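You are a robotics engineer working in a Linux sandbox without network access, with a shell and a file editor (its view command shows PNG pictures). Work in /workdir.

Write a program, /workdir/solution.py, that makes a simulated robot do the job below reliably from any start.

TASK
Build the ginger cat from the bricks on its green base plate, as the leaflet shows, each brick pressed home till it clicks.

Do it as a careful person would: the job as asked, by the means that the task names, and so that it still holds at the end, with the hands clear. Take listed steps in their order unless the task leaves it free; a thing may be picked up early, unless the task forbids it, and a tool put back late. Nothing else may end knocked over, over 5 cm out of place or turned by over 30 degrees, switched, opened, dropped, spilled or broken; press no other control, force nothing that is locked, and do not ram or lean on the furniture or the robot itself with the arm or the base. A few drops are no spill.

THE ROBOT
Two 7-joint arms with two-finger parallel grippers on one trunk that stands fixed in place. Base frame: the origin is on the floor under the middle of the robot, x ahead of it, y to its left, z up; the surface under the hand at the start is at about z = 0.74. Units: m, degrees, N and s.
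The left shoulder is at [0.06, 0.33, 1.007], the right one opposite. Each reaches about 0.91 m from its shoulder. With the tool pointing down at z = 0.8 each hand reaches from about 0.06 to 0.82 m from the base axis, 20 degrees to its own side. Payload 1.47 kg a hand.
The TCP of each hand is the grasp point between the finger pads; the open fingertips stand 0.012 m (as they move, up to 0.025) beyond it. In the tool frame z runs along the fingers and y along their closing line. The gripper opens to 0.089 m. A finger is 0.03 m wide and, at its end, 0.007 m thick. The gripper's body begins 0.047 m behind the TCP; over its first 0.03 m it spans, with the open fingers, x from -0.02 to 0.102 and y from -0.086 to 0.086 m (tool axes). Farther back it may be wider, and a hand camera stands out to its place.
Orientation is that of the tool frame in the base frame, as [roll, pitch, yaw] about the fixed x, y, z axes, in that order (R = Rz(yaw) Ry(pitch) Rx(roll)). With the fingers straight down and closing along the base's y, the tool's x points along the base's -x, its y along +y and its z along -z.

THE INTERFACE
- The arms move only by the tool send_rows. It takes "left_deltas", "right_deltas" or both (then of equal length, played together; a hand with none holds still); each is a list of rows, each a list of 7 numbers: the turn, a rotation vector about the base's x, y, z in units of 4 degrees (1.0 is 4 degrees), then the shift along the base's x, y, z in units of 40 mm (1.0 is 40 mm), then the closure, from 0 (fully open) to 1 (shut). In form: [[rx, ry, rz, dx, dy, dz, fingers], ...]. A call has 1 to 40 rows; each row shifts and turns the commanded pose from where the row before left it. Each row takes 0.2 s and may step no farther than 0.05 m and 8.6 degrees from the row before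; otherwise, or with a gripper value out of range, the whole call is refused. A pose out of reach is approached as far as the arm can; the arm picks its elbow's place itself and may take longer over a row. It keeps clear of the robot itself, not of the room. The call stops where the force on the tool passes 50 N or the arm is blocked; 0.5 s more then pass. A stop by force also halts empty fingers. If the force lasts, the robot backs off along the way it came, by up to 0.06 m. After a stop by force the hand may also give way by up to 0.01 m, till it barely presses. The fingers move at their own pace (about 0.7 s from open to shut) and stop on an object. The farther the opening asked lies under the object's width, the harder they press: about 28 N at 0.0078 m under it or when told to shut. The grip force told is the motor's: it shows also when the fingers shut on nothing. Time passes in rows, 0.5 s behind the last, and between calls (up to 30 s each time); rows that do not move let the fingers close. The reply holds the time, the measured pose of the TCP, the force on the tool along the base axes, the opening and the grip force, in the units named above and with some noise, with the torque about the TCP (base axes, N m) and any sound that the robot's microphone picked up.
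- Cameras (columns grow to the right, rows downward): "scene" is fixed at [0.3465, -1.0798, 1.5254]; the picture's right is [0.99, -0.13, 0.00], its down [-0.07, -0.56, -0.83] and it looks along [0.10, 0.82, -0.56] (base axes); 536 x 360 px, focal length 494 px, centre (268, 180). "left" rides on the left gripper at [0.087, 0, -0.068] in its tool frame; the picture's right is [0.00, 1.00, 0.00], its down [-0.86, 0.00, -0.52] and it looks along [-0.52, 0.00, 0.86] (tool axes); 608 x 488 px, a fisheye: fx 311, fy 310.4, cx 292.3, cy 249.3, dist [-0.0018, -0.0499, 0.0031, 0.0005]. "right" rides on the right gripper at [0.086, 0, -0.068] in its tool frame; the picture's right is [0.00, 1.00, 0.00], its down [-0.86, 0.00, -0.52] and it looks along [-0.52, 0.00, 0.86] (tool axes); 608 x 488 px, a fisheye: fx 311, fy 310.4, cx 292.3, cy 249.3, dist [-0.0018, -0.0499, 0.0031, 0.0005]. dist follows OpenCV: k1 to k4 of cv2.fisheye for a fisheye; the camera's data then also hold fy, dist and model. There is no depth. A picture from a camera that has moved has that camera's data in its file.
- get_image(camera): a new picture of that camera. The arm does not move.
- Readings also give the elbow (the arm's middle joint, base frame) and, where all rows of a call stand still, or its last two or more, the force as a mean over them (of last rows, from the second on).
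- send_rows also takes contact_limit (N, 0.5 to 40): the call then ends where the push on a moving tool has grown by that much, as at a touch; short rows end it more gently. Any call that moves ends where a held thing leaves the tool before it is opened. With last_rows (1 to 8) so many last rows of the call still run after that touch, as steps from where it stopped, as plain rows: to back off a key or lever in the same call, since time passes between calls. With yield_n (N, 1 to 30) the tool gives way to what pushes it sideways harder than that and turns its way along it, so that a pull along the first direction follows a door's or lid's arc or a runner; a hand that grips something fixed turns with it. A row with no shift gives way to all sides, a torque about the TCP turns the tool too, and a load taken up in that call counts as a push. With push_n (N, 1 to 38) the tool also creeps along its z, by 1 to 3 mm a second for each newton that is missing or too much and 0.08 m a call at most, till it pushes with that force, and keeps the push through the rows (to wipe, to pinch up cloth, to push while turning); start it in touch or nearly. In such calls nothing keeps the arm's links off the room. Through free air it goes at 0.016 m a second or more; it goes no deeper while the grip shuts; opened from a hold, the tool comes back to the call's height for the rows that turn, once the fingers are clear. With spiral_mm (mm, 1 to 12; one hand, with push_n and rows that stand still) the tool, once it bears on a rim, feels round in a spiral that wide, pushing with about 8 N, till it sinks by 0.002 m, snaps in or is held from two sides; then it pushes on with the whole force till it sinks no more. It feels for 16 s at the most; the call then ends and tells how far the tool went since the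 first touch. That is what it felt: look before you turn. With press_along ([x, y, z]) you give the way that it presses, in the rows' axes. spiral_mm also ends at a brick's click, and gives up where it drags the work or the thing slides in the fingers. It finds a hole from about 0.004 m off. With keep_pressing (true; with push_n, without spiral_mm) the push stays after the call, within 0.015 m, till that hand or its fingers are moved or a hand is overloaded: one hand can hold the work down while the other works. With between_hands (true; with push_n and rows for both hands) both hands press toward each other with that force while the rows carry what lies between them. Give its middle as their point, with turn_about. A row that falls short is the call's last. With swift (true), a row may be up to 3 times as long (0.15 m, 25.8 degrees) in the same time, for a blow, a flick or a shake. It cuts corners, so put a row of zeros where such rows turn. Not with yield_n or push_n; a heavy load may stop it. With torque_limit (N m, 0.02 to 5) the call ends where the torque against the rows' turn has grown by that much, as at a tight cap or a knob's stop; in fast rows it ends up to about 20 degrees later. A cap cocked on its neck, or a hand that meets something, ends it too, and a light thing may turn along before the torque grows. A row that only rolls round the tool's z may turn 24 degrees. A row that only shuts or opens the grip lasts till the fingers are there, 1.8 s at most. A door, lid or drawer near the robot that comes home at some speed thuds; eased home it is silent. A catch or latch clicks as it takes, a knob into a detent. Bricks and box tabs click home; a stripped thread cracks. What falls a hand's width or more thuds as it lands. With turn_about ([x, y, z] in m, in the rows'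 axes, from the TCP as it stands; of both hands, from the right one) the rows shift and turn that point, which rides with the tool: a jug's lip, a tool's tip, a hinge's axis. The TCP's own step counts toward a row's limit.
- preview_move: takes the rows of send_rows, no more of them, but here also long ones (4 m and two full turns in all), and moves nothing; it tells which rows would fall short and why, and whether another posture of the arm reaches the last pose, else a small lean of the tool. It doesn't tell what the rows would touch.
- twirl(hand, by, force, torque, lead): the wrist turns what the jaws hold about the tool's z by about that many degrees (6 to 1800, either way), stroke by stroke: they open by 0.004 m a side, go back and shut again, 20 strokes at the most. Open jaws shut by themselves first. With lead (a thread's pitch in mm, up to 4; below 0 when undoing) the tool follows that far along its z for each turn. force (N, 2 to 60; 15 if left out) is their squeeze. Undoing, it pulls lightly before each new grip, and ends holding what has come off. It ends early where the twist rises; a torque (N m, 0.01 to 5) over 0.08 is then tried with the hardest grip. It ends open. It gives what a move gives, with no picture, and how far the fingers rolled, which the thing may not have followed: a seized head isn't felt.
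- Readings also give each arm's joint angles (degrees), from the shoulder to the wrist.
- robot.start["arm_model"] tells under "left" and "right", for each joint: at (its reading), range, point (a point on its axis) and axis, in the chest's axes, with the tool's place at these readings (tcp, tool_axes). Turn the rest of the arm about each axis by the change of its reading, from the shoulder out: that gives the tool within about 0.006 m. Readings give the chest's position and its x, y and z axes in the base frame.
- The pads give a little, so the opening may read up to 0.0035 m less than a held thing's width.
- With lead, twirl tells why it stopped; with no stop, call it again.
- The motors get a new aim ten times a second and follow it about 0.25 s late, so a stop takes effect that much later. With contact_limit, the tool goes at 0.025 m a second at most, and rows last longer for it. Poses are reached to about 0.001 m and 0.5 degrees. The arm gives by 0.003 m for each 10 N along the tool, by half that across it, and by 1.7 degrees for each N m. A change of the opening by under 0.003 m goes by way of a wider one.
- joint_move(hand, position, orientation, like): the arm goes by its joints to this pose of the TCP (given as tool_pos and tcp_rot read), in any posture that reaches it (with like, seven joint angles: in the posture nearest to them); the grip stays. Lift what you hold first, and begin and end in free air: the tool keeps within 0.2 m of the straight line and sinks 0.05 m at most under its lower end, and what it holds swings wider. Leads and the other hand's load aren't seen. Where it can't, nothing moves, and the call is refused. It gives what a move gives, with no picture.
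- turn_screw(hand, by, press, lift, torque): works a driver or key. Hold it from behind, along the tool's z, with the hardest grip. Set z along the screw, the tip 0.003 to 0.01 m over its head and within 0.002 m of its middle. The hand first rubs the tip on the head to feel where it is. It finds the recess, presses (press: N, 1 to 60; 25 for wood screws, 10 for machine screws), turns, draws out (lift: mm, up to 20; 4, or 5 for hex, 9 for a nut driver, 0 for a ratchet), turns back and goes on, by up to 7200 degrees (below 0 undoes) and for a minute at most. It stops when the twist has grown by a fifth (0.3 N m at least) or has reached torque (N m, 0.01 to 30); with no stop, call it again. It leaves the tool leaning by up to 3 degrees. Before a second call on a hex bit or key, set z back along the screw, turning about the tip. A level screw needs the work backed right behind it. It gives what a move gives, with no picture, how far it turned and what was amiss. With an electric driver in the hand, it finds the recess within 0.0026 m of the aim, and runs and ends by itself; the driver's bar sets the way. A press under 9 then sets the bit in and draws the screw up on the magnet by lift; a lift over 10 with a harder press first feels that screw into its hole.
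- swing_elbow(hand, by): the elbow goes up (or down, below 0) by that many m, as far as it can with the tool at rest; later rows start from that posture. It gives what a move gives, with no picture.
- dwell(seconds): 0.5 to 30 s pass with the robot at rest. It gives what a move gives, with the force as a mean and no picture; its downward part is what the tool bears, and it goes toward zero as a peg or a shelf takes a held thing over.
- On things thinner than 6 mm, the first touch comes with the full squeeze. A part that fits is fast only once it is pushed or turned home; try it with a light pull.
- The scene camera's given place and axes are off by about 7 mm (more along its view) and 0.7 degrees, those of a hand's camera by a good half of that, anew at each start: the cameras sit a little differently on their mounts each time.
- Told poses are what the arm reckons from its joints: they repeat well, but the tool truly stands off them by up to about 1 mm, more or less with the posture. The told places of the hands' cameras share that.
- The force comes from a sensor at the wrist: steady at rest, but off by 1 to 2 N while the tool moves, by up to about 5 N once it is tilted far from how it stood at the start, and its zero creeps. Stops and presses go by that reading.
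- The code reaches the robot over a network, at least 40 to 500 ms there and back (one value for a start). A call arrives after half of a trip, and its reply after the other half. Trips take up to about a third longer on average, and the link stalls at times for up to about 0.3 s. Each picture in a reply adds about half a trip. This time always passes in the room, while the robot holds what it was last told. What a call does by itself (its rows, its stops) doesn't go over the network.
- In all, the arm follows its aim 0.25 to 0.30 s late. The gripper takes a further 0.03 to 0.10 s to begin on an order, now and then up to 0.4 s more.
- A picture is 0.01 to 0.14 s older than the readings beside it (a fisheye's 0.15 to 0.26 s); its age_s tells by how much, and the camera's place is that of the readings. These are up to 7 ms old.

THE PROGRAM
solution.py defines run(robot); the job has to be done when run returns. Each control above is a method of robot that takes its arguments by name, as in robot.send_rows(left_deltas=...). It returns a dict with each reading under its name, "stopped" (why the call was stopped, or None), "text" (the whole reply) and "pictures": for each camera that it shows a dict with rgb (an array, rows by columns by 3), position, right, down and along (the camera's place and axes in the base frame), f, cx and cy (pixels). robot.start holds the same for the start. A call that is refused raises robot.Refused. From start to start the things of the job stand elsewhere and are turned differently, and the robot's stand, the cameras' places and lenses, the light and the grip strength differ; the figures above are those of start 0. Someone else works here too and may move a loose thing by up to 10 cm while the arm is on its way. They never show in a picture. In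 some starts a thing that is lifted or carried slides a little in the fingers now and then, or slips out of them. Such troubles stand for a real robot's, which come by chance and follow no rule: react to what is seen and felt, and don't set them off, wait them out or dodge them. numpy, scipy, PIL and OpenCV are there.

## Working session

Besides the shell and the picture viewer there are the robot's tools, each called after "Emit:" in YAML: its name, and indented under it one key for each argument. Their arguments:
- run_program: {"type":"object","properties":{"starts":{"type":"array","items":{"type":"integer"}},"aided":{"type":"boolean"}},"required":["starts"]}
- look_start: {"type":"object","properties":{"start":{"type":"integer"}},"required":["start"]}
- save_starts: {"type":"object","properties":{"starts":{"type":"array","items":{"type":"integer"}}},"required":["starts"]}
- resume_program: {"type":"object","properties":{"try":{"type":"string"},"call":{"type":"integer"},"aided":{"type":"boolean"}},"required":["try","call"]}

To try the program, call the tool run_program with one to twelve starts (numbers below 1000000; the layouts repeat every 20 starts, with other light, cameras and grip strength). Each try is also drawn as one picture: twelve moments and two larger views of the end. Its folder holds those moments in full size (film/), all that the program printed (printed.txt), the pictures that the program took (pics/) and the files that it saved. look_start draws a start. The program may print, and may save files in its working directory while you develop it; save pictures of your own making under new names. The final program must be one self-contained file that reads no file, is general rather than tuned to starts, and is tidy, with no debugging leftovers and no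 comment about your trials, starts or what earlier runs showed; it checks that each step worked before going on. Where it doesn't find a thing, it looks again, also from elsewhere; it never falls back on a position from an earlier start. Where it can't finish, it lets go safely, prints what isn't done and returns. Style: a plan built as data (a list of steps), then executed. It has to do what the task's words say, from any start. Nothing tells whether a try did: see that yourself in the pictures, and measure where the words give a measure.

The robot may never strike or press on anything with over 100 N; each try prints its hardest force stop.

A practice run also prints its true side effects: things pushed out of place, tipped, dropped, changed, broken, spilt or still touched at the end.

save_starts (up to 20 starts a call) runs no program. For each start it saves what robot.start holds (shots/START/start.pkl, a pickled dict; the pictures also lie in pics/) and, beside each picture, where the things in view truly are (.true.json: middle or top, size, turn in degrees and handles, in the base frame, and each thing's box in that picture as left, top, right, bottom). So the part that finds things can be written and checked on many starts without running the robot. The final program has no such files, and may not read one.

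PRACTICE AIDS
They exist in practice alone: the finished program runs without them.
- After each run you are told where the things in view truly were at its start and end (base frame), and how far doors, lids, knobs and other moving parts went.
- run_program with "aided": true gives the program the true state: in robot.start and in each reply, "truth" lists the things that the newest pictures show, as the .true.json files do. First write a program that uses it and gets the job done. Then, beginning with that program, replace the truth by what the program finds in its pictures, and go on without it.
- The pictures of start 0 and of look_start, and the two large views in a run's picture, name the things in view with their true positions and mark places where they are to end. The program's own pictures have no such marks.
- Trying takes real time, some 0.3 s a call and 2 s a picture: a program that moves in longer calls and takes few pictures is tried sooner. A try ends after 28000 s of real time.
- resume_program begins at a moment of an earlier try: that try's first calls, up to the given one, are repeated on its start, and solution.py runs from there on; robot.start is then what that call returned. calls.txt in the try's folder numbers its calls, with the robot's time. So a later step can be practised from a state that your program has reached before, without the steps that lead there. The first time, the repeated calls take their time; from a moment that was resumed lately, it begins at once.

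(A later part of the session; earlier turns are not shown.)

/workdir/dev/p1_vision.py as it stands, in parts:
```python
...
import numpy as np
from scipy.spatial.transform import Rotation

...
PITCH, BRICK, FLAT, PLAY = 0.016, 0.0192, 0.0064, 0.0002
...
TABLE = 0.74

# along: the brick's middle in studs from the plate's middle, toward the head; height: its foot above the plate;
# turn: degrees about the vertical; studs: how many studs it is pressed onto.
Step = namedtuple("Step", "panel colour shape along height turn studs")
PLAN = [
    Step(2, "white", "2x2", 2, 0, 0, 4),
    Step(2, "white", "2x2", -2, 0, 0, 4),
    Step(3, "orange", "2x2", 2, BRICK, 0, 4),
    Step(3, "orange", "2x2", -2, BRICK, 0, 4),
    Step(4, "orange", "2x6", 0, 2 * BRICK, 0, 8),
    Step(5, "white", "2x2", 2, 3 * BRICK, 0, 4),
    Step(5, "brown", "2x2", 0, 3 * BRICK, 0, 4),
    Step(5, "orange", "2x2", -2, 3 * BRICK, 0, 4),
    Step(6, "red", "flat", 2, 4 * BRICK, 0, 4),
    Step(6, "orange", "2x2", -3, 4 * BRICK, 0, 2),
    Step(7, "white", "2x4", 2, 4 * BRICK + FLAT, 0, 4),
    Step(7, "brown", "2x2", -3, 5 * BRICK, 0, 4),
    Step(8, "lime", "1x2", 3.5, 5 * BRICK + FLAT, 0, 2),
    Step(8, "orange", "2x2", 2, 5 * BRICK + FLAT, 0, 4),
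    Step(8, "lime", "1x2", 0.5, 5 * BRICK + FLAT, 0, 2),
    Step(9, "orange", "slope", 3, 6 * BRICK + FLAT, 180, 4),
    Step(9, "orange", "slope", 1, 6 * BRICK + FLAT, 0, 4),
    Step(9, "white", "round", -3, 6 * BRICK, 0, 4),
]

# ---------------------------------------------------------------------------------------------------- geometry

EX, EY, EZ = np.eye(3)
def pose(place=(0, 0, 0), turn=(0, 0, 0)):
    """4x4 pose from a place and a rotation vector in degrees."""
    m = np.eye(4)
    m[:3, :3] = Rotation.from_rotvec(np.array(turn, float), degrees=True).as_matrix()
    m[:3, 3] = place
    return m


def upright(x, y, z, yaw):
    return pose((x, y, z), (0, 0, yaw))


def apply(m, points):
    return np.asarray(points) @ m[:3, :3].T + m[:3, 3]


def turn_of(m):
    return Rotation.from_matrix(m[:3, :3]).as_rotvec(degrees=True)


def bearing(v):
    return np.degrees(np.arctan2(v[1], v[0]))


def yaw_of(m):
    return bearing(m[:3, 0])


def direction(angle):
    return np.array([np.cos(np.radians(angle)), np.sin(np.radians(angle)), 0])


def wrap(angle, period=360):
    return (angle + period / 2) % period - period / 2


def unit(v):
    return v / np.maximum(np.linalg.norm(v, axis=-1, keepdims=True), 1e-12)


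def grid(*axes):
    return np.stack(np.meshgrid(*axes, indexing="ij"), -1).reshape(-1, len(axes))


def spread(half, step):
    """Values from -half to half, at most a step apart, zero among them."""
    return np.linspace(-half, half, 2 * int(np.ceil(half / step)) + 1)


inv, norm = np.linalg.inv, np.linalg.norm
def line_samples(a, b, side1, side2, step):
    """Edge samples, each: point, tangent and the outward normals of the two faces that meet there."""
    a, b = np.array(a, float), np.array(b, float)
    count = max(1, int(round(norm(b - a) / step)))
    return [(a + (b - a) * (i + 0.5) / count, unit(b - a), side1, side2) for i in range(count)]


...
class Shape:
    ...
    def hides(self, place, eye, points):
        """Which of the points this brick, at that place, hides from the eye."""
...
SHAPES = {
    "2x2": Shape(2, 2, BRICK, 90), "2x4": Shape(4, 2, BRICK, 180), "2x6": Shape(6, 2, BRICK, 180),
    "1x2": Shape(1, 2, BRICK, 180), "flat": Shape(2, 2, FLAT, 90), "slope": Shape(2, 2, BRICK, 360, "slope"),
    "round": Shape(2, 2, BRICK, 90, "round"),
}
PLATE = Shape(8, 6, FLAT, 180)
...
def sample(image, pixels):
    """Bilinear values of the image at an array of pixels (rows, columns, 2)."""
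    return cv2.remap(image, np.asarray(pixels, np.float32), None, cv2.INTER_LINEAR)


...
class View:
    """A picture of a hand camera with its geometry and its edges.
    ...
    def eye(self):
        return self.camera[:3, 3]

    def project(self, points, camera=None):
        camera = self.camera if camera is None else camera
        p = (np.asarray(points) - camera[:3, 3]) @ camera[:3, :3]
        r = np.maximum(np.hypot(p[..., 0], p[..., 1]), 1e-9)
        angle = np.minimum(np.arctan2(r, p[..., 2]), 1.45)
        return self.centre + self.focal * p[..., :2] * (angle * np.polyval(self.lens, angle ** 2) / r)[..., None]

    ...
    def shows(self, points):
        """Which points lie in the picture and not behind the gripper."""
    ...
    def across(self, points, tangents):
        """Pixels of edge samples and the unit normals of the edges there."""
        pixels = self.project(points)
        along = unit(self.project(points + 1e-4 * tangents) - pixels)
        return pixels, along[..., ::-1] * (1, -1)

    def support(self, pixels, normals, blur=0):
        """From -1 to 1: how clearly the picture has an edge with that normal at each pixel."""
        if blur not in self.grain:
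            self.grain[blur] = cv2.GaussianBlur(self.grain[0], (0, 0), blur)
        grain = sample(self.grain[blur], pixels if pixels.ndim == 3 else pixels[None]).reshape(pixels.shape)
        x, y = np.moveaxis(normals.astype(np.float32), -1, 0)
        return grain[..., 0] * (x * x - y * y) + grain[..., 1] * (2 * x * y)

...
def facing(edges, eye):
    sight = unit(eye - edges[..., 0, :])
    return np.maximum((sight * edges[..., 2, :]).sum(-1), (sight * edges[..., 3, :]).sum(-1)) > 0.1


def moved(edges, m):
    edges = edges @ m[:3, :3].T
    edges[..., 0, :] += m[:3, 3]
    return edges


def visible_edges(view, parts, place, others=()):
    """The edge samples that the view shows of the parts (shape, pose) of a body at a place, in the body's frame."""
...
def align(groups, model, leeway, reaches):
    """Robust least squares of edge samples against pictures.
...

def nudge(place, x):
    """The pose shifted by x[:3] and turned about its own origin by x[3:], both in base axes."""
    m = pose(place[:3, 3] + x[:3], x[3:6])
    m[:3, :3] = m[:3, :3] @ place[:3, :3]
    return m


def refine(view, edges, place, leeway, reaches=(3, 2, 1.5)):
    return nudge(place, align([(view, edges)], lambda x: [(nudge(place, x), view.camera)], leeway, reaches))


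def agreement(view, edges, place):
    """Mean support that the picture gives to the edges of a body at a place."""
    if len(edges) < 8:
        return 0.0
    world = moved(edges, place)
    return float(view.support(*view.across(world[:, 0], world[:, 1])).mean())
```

View /workdir/m.png

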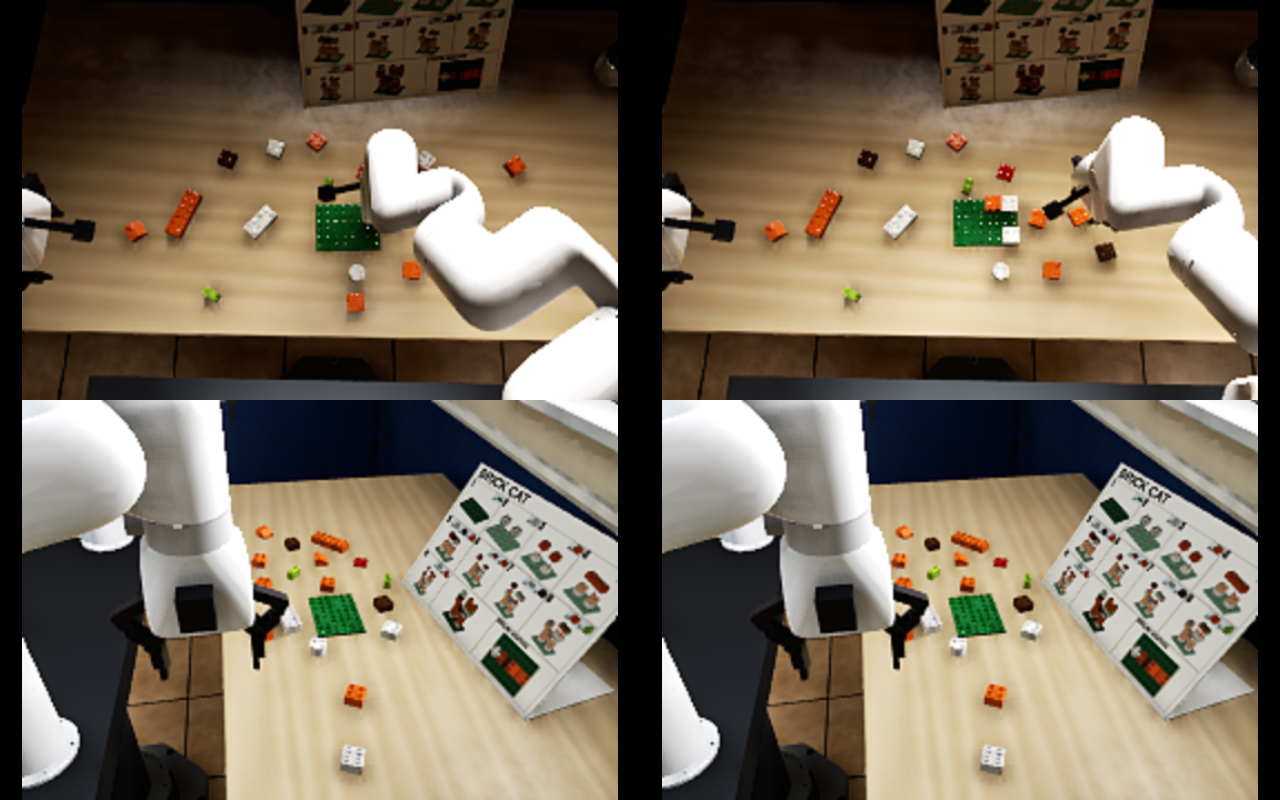

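```bash
cd /workdir/dev; python - <<'E'
s=open('p1_vision.py').read()
a=s.index('def nudge(');b=s.index('def refine(')
s=s[:a]+'''def nudge(place, x):
    """The pose shifted by x[:3] and turned by x[3:6], both in its own axes."""
    return place @ pose(x[:3], x[3:6])


'''+s[b:]
s=s.replace('''def apply(m, points):''','''def raised(m, height):
    return pose(height * EZ) @ m


def turned(m, angles):
    return [m @ upright(0, 0, 0, angle) for angle in angles]


def apply(m, points):''')
s=s.replace("from scipy.spatial.transform","from scipy.optimize import least_squares\nfrom scipy.spatial.transform")
a=s.index('# along: the brick');b=s.index('# ---------------------------------------------------------------------------------------------------- geometry')
s=s[:a]+'''# along: the brick's middle in studs from the plate's middle, toward the head; height: its foot above the plate;
# turn: degrees about the vertical; studs: how many it is pressed onto; beside: a neighbour stands on its head side.
Step = namedtuple("Step", "panel colour shape along height turn studs beside", defaults=(0, 4, False))
PLAN = [
    Step(2, "white", "2x2", 2, 0),
    Step(2, "white", "2x2", -2, 0),
    Step(3, "orange", "2x2", 2, BRICK),
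    Step(3, "orange", "2x2", -2, BRICK),
    Step(4, "orange", "2x6", 0, 2 * BRICK, studs=8),
    Step(5, "white", "2x2", 2, 3 * BRICK),
    Step(5, "brown", "2x2", 0, 3 * BRICK, beside=True),
    Step(5, "orange", "2x2", -2, 3 * BRICK, beside=True),
    Step(6, "red", "flat", 2, 4 * BRICK),
    Step(6, "orange", "2x2", -3, 4 * BRICK, studs=2),
    Step(7, "white", "2x4", 2, 4 * BRICK + FLAT),
    Step(7, "brown", "2x2", -3, 5 * BRICK),
    Step(8, "lime", "1x2", 3.5, 5 * BRICK + FLAT, studs=2),
    Step(8, "orange", "2x2", 2, 5 * BRICK + FLAT, beside=True),
    Step(8, "lime", "1x2", 0.5, 5 * BRICK + FLAT, studs=2, beside=True),
    Step(9, "orange", "slope", 3, 6 * BRICK + FLAT, turn=180),
    Step(9, "orange", "slope", 1, 6 * BRICK + FLAT, beside=True),
    Step(9, "white", "round", -3, 6 * BRICK),
]
KINDS = {(step.colour, step.shape) for step in PLAN}

'''+s[b:]
open('p1_vision.py','w').write(s)
E
cat > p2_find.py <<'E'
# ---------------------------------------------------------------------------------------------------- finding things

WORK_AREA = np.array([[0.15, -0.66], [0.88, 0.66]])
ALONE = np.eye(4)
CONVINCING = 0.27


def search(view, edges, places, half, step, chance=0.15):
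    """The best of the places, each also tried shifted along its own x and y by up to half."""
    shifts = grid(spread(half[0], step), spread(half[1], step))
    blur = round(min(step, 0.002) * view.focal[0] / norm(view.eye - places[0][:3, 3])) / 2
    best = -np.inf, places[0]
    for place in places:
        world = moved(edges, place)
        world = world[facing(world, view.eye)]
        if len(world):
            pixels = view.project(world[:, 0] + (shifts @ place[:3, :2].T)[:, None])
            scores = (view.support(pixels, view.across(world[:, 0], world[:, 1])[1], blur) - chance).sum(1)
            if scores.max() > best[0]:
                best = scores.max(), place @ pose((*shifts[scores.argmax()], 0))
    return best[1]


def silhouette(view, points, grow=0):
    """Mask of the convex outline of the points, grown or shrunk by that many pixels."""
    mask = np.zeros(view.rgb.shape[:2], np.uint8)
    hull = cv2.convexHull(np.round(view.project(points)).astype(np.int32))
    cv2.fillConvexPoly(mask, hull, 1)
    if grow:
        cv2.polylines(mask, [hull], True, int(grow > 0), 2 * abs(grow))
    return mask > 0


def level_map(view, z, steepest):
    """Points of a level, 2 mm apart, their pixels, and which of them the view shows steeply enough."""
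    xs, ys = (np.arange(low, high, 0.002) for low, high in WORK_AREA.T)
    points = grid(xs, ys, [z])
    shown = norm(points[:, :2] - view.eye[:2], axis=1) < (view.eye[2] - z) * np.tan(np.radians(steepest))
    shown[shown] = view.shows(points[shown])
    points = points.reshape(len(xs), len(ys), 3)
    return points, view.project(points), shown.reshape(len(xs), len(ys))


def plate_green(rgb):
    r, g, b = np.moveaxis(rgb.astype(np.float32), -1, 0)
    return (g > 1.15 * r + 6) & (g > b + 4) & (b - r > -0.45 * (g - r))


def guess_plate(view):
    """The place of a plate-sized rectangle that covers the most green, or None."""
    points, pixels, shown = level_map(view, TABLE + FLAT, 66)
    green = shown & plate_green(sample(view.rgb, pixels))
    votes = np.where(green, 1, -0.3 * shown).astype(np.float32)
    row, column = np.unravel_index(cv2.blur(green.astype(np.float32), (55, 55)).argmax(), green.shape)
    best = 400, None
    for yaw in range(0, 180, 2):
        c, s, _ = direction(yaw)
        to_map = np.array([[c, s, column - 80 * (c + s)], [-s, c, row - 80 * (c - s)]])
        patch = cv2.warpAffine(votes, to_map, (161, 161), flags=cv2.WARP_INVERSE_MAP | cv2.INTER_LINEAR)
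        _, score, _, at = cv2.minMaxLoc(cv2.boxFilter(patch, -1, (49, 65), normalize=False))
        if score > best[0]:
            y, x = to_map @ (*at, 1) * 0.002
            best = score, upright(points[0, 0, 0] + x, points[0, 0, 1] + y, TABLE, yaw)
    return best[1]


def fit_model(view, parts, guess, others=(), rough=False):
    """Pose and agreement of the plate with the bricks on it, near a guess. rough: the camera is not calibrated."""
    edges = visible_edges(view, parts, guess, others)
    if len(edges) < 150:
        return guess, 0.0
    few = edges[::1 + len(edges) // 500 * 2]
    places = [raised(p, lift) for p in turned(guess, spread(5.6, 1.4)) for lift in spread(0.012 * rough, 0.003)]
    leeway = (0.003, 0.003, 0.005, 0.5, 0.5, 2) if rough else (0.003, 0.003, 0.001, 0.1, 0.1, 2)
    place = refine(view, edges, search(view, few, places, (0.008, 0.008), 0.0014), leeway, (4, 3, 2))
    place = search(view, edges, [place], (3 * PITCH, 3 * PITCH), 1.01 * PITCH)
    edges = visible_edges(view, parts, place, others)
    place = refine(view, edges, place, leeway, (2, 1.5, 1.5))
    return place, agreement(view, edges, place)


def fit_mount(views, places):
    """How a camera sits on its mount, given where the plate seems to be in its views.

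    Returns the correction of the camera's told pose, the plate's pose and the worst view's misfit in pixels.
    """
    marks = grid(spread(PLATE.half[0], 0.04), spread(PLATE.half[1], 0.05), [FLAT])
    shown = [marks[view.shows(apply(place, marks))] for view, place in zip(views, places)]
    seen = [view.project(apply(place, points)) for view, place, points in zip(views, places, shown)]
    leeway = np.array([0.004, 0.004, 0.007, 0.5, 0.5, 0.5, 0.05, 0.05, 10])

    def model(x):
        x = x * leeway
        return pose(x[:3], x[3:6]), upright(*(places[-1][:2, 3] + x[6:8]), TABLE, yaw_of(places[-1]) + x[8])

    def misfits(x):
        mount, plate = model(x)
        return [(view.project(apply(plate, points), view.told @ mount) - pixels).ravel()
                for view, points, pixels in zip(views, shown, seen)]

    best = least_squares(lambda x: np.concatenate(misfits(x) + [x]), np.zeros(9)).x
    return (*model(best), max(np.sqrt(np.mean(misfit ** 2)) for misfit in misfits(best)))


def fit_held(view, shape, held):
    """Pose of a held brick in the tool's frame, near the last known one, and its agreement."""
    body, guess = SHAPES[shape], view.tool @ held
    spin = 8 if shape == "round" else 0

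    def fit(places, leeway):
        place = search(view, visible_edges(view, [(body, ALONE)], guess), places, (0.007, 0.0008), 0.0008)
        edges = visible_edges(view, [(body, ALONE)], place)
        place = refine(view, edges, place, leeway, (3, 2, 1.5, 1.5))
        return inv(view.tool) @ place, agreement(view, edges, place)

    firm = fit(turned(guess, spread(spin, 2)), (0.002, 0.001, 0.0001, 0.1, 0.2, 1 + spin / 4))
    slides = grid([0], [0], spread(0.006, 0.0015), [0], spread(15, 3), spread(spin, 4))
    slid = fit([nudge(guess, x) for x in slides], (0.002, 0.001, 0.002, 0.3, 3, 1 + spin / 4))
    trace("held", (inv(held) @ firm[0])[:3, 3] * 1000, turn_of(inv(held) @ firm[0]), firm[1], "free", (inv(held) @ slid[0])[:3, 3] * 1000, turn_of(inv(held) @ slid[0]), slid[1])  # DEV
    return slid if slid[1] > firm[1] + 0.05 else firm


class Brick:
    """A loose brick as one picture shows it."""

    def __init__(self, view, shape, place):
        self.shape, self.place, self.colour = shape, place, None
        self.body = SHAPES[shape]
        edges = visible_edges(view, [(self.body, ALONE)], place)
        self.agreement = agreement(view, edges, place)
        self.studs = agreement(view, edges[edges[:, 0, 2] > self.body.height + 0.001], place)
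        self.score = len(edges) * (self.agreement - 0.25)
        self.distance = norm(view.eye - self.middle)

    @property
    def kind(self):
        return self.colour, self.shape

    @property
    def middle(self):
        return apply(self.place, self.body.middle)

    @property
    def corners(self):
        return apply(self.place, self.body.corners)

    def gap(self, point):
        """Distance from the brick's body to a point."""
        size = (*self.body.half, self.body.height / 2)
        return norm(np.maximum(abs(apply(inv(self.place), point) - self.body.middle) - size, 0), axis=-1)

    def overlaps(self, other):
        return min(self.gap(other.middle), other.gap(self.middle)) < 0.0075


def best_of(bricks):
    return max(bricks, key=lambda brick: brick.score, default=None)


def colours_of(view, brick):
    """The colours that a brick may have. Its most vivid pixels count, against the table round it: that discounts
    glare and shade."""
    ring = brick.middle * (1, 1, 0) + [(brick.body.half.max() + 0.02) * direction(t) + TABLE * EZ for t in range(0, 360, 10)]
    ring = ring[view.shows(ring) & ~brick.body.hides(brick.place, view.eye, ring)]
    smooth = cv2.GaussianBlur(view.rgb, (0, 0), 0.7)
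    inside = smooth[silhouette(view, brick.corners, -1)]
    if len(ring) < 6 or len(inside) < 30:
        return []
    around = sample(smooth, view.project(ring)[None])[0]
    if plate_green(inside).mean() > 0.5 or plate_green(around).mean() > 0.6:
        return []
    r, g, b = ((inside / np.percentile(around[:, 0] + 0.1, 65)) ** 2.2 + 0.002).T
    most, least = np.maximum(r, g), np.minimum(g, b)
    if np.percentile(g / r, 8) > 0.55:
        return ["lime" if np.percentile(least / most, 15) < 0.17 else "white"]
    vivid = most - least >= np.percentile(most - least, 60)
    if np.median((most - least)[vivid]) < 0.35:
        return ["brown"]
    hue = np.median(((g - b) / np.maximum(r - b, 0.001))[vivid])
    return ["red"] * int(hue < 0.1) + ["orange"] * int(hue > 0.03)


def fit_brick(view, shape, guess, half, turn, step):
    body = SHAPES[shape]
    place = search(view, body.edges[::2], turned(guess, range(0, body.symmetry, turn)), (half, half), step)
    edges = visible_edges(view, [(body, ALONE)], place)
    return Brick(view, shape, refine(view, edges, place, (0.003, 0.003, 0.0003, 0, 0, 5), (3, 2, 1.5, 1.5)))


def identify(view, spot):
    """The brick that best explains the picture round a spot, or None: small shapes first, then others on their studs."""
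    fits = [fit_brick(view, shape, upright(*spot[:2], TABLE, 0), 0.018, 10, 0.0018) for shape in ("flat", "2x2", "1x2", "round")]
    if best_of(fits).score < 0:
        return None
    for shape in ("2x2", "1x2", "slope", "2x4", "2x6"):
        fits.append(fit_brick(view, shape, best_of(fits[1:]).place, 2.5 * PITCH, 90, 0.51 * PITCH))
    colours = colours_of(view, best_of(fits))
    for brick in fits:
        brick.colour = next((colour for colour in colours if (colour, brick.shape) in KINDS), None)
    return best_of(brick for brick in fits if brick.colour and brick.agreement > 0.3 and brick.studs > 0.15)


def find_bricks(view, known):
    """The loose bricks that a view shows whole; known: (shape, pose) of the things that are something else."""
    points, pixels, shown = level_map(view, TABLE + 0.017, 54)
    shown = cv2.erode(shown.astype(np.uint8), np.ones((3, 3), np.uint8)) > 0
    untried = cv2.erode(shown.astype(np.uint8), np.ones((11, 11), np.uint8)) > 0
    sharp = np.minimum(norm(view.grain[0], axis=2) / 0.65, 1) ** 4
    ways = sample(unit(view.grain[0]), pixels)
    for shape, place in known:
        sharp[silhouette(view, apply(place, shape.corners), 6)] = 0
    bricks = []
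    for _ in range(30):
        amount = sample(sharp, pixels) * shown
        one_way = norm(cv2.GaussianBlur(ways * amount[..., None], (0, 0), 6), axis=2)
        busy = (cv2.GaussianBlur(amount, (0, 0), 6) - one_way) * untried
        if busy.max() < 0.1:
            break
        spot = points.reshape(-1, 3)[busy.argmax()]
        untried &= norm(points - spot, axis=2) > 0.022
        brick = identify(view, spot)
        if brick:
            sharp[silhouette(view, brick.corners, 6)] = 0
            bricks.append(brick)
    return [a for a in bricks
            if view.shows(a.corners).mean() > 0.8 and not any(b.score > a.score and a.overlaps(b) for b in bricks)]


class Leaflet:
    """Edge model of the leaning A3 leaflet with its ruled panels. Origin: middle of its foot; x points to its back."""

    def __init__(self):
        up, face = np.array([0.5, 0, 0.866]), np.array([-0.866, 0, 0.5])
        lines = [((-0.21, v), (0.21, v)) for v in (0, 0, 0.297)]
        lines += [((y, 0), (y, 0.297)) for y in (-0.21, 0.21)]
        lines += [((-0.2, v), (0.2, v)) for v in (0.008, 0.094, 0.181, 0.267)]
        lines += [((y, 0.094), (y, 0.267)) for y in (-0.1005, 0, 0.1005)]
        lines += [((y, 0.008), (y, 0.094)) for y in (-0.05, 0.1005)]
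        self.edges = np.array([edge for (y0, v0), (y1, v1) in lines
                               for edge in line_samples(y0 * EY + v0 * up, y1 * EY + v1 * up, face, face, 0.015)])
        self.corners = np.array([(x, y, z) for x, z in ((0, 0), (0.149, 0.257), (0.17, 0)) for y in spread(0.21, 0.06)])
        self.points = grid(spread(0.21, 0.015), np.linspace(0, 0.297, 21)) @ np.array([EY, up])


LEAFLET = Leaflet()


def find_leaflet(views):
    """The leaflet's pose, or None: a coarse search over the far part of the table, then a fit."""
    spots = grid(np.arange(0.45, 1.0, 0.008), np.arange(-0.6, 0.6, 0.016), [TABLE])
    guesses = []
    for yaw in range(-40, 41, 2):
        edges = moved(LEAFLET.edges[::4], upright(0, 0, 0, yaw))
        total = sum(view.support(*view.across(spots[:, None] + edges[:, 0], edges[:, 1]), 3).sum(1) for view in views)
        guesses += [(total[i], upright(*spots[i], yaw)) for i in np.argsort(total)[-2:]]
    best = 10, None
    for _, guess in sorted(guesses, key=lambda g: -g[0])[:8]:
        groups = [(view, LEAFLET.edges[view.shows(apply(guess, LEAFLET.edges[:, 0]))]) for view in views]
        place = nudge(guess, align(groups, lambda x: [(nudge(guess, x), view.camera) for view in views],
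                                   (0.01, 0.01, 0.002, 0, 0.5, 2), (6, 4, 3, 2)))
        score = sum(len(edges) * (agreement(view, edges, place) - CONVINCING) for view, edges in groups)
        if score > best[0]:
            best = score, place
    trace("leaflet score", best[0])  # DEV
    return best[1]
E
cat > p3_arm.py <<'E'
# ---------------------------------------------------------------------------------------------------- the arms

DOWN = pose(turn=(0, 180, 0))
WRIST, REACH = 0.247, 0.708
OPEN, AJAR, SHUT = 0.0, 0.48, 1.0

# Boxes in the tool's frame round the hand with its fingers ajar: finger, its root, linkage, body, camera.
HAND = np.array([((-0.015, 0.016, -0.25), (0.015, 0.0305, 0.0245)), ((-0.016, 0.016, -0.25), (0.016, 0.038, 0.005)),
                 ((-0.02, 0, -0.25), (0.02, 0.066, -0.015)), ((-0.04, 0, -0.25), (0.04, 0.06, -0.047)),
                 ((0, 0, -0.25), (0.115, 0.025, -0.047))])


class Mishap(Exception):
    """Something went wrong that a fresh look and another try may mend."""


def hand_pose(place, heading):
    """The tool pointing down, its camera looking along the heading."""
    return upright(*place, heading) @ DOWN


def clearance(tool, points):
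    """Least distance from the hand to the points."""
    points = apply(inv(tool), points[norm(points[:, :2] - tool[:2, 3], axis=1) < 0.2])
    points[:, 1] = abs(points[:, 1])
    outside = np.maximum(np.maximum(HAND[:, :1] - points, points - HAND[:, 1:]), 0)
    return norm(outside, axis=2).min(initial=0.1)


class Arm:
    """One arm with its readings, its camera and the brick that it holds (held: that brick's pose in the tool's frame)."""

    def __init__(self, robot, side):
        self.robot, self.side, self.reply = robot, side, robot.start
        self.sign = 1 if side == "left" else -1
        self.shoulder = np.add(robot.start["chest position"], robot.start["arm_model"][side]["point"][0])
        self.rest = hand_pose((0.35, 0.47 * self.sign, 1.0), 90 * self.sign)
        self.mount, self.closure = np.eye(4), OPEN
        self.brick = self.held = None

    def read(self, name):
        return np.array(self.reply[f"{self.side}_{name}"])

    @property
    def tool(self):
        turn = Rotation.from_euler("xyz", self.read("tcp_rot"), degrees=True)
        return pose(self.read("tool_pos"), turn.as_rotvec(degrees=True))

    @property
    def clicked(self):
        return any(line.startswith("heard") and "click" in line for line in self.reply["text"].splitlines())

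    def look(self):
        picture = self.robot.get_image(camera=self.side)["pictures"][self.side]
        keep(self, picture)  # DEV
        return View(picture, self.tool, float(self.read("opening")), self.mount)

    def wrist(self, tool):
        """From the shoulder to the wrist."""
        return tool[:3, 3] - WRIST * tool[:3, 2] - self.shoulder

    def twist(self, tool):
        """The hand's turn against the arm. The last joint's range runs from about 0 to 340."""
        return 165 + wrap(self.sign * (bearing(tool[:3, 1]) - 90 - bearing(self.wrist(tool))) - 165)

    def strain(self, tool):
        """A cost that grows toward the limits of reach and twist and is infinite beyond them."""
        stretch, spare = norm(self.wrist(tool)), 168 - abs(self.twist(tool) - 172)
        if stretch > REACH or spare < 0:
            return np.inf
        return 2 * stretch + (max(stretch - 0.65, 0) / 0.03) ** 2 + (max(35 - spare, 0) / 18) ** 2

    def drawn_in(self, tool):
        """The pose, shifted level toward the shoulder if it is out of reach."""
        wrist = self.wrist(tool)
        excess = norm(wrist[:2]) - np.sqrt(REACH ** 2 - wrist[2] ** 2)
        return pose(-max(excess, 0) * unit(wrist * (1, 1, 0))) @ tool

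    def give(self):
        """The arm's compliance at the tool in m/N: a push from below also drives the hand toward the shoulder."""
        wrist = self.wrist(self.tool)
        square, axes = wrist[:2] @ wrist[:2], upright(0, 0, 0, bearing(wrist))[:3, :3]
        return axes @ np.array([[0.65, 0, -0.3], [0, 4 * square, 0], [-0.3, 0, 0.3 + 1.2 * square]]) @ axes.T / 1000

    def path(self, a, b, stride=0.04, swing=8):
        """Poses from a to b on a straight line, turning the way that the wrist allows."""
        yaw = wrap(bearing(self.wrist(b)) - bearing(self.wrist(a))) + self.sign * (self.twist(b) - self.twist(a))
        lean = turn_of(upright(0, 0, 0, -yaw) @ b @ inv(a))
        shift = (b - a)[:3, 3]
        count = int(max(norm(shift) / stride, (abs(yaw) + norm(lean)) / swing)) + 1
        return [upright(*(a[:3, 3] + t * shift), t * yaw) @ pose(turn=t * lean) @ pose(turn=turn_of(a))
                for t in np.arange(1, count + 1) / count]

    def rows(self, goals, stride, swing):
        poses = [self.tool]
        for goal in goals:
            poses += self.path(poses[-1], goal, stride, swing)
        return [[*map(float, turn_of(b @ inv(a)) / 4), *map(float, (b - a)[:3, 3] / 0.04), self.closure]
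                for a, b in zip(poses, poses[1:])]

    def send(self, rows, rest=1, **options):
        """Play the rows and then some that stand still; whether all of them ran."""
        rows = rows + [[0, 0, 0, 0, 0, 0, self.closure]] * rest
        for first in range(0, len(rows), 40):
            self.reply = self.robot.send_rows(**{f"{self.side}_deltas": rows[first:first + 40]}, **options)
            heard(self)  # DEV
            if self.reply["stopped"]:
                return False
        return True

    def reaches(self, goals):
        try:
            reply = self.robot.preview_move(**{f"{self.side}_deltas": self.rows(goals, 0.3, 45)})
        except self.robot.Refused:
            return False
        if "every row is in reach" not in reply["text"]: trace("preview", [l for l in reply["text"].splitlines() if "short" in l][:1])  # DEV
        return "every row is in reach" in reply["text"]

    def move(self, *goals, stride=0.04, rest=1):
        if not self.send(self.rows(goals, stride, 8), rest):
            raise Mishap(f"the {self.side} arm was stopped: {self.reply['stopped']}")
        if self.brick and self.read("opening") < 0.004:
            raise Mishap("the brick slipped out of the fingers")
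        if norm((self.tool - goals[-1])[:3, 3]) > 0.012:
            raise Mishap(f"the {self.side} arm fell short")

    def feel(self, goal, force):
        """Go slowly toward the goal; whether the hand touched something on the way."""
        return not self.send(self.rows([goal], 0.004, 2), 2, contact_limit=force)

    def settle(self, goal, within=0.0003):
        for _ in range(3):
            if norm((self.tool - goal)[:2, 3]) < within and norm(turn_of(goal @ inv(self.tool))) < 1000 * within:
                break
            self.move(goal, stride=0.005, rest=2)

    def bear(self, load, unloaded):
        """Shift the aim of a hand that rests on something so that it bears this load straight down."""
        change = (load * EZ - (self.read("contact_force") - unloaded)) * (0.7, 0.7, 1)
        self.send(self.rows([pose(-self.give() @ change) @ self.tool], 0.002, 8), 2)

    def grip(self, closure):
        self.closure = closure
        self.send([], 2)
E
python stiff.py 2>/dev/null | tail -30
```

```text
(no output)
```

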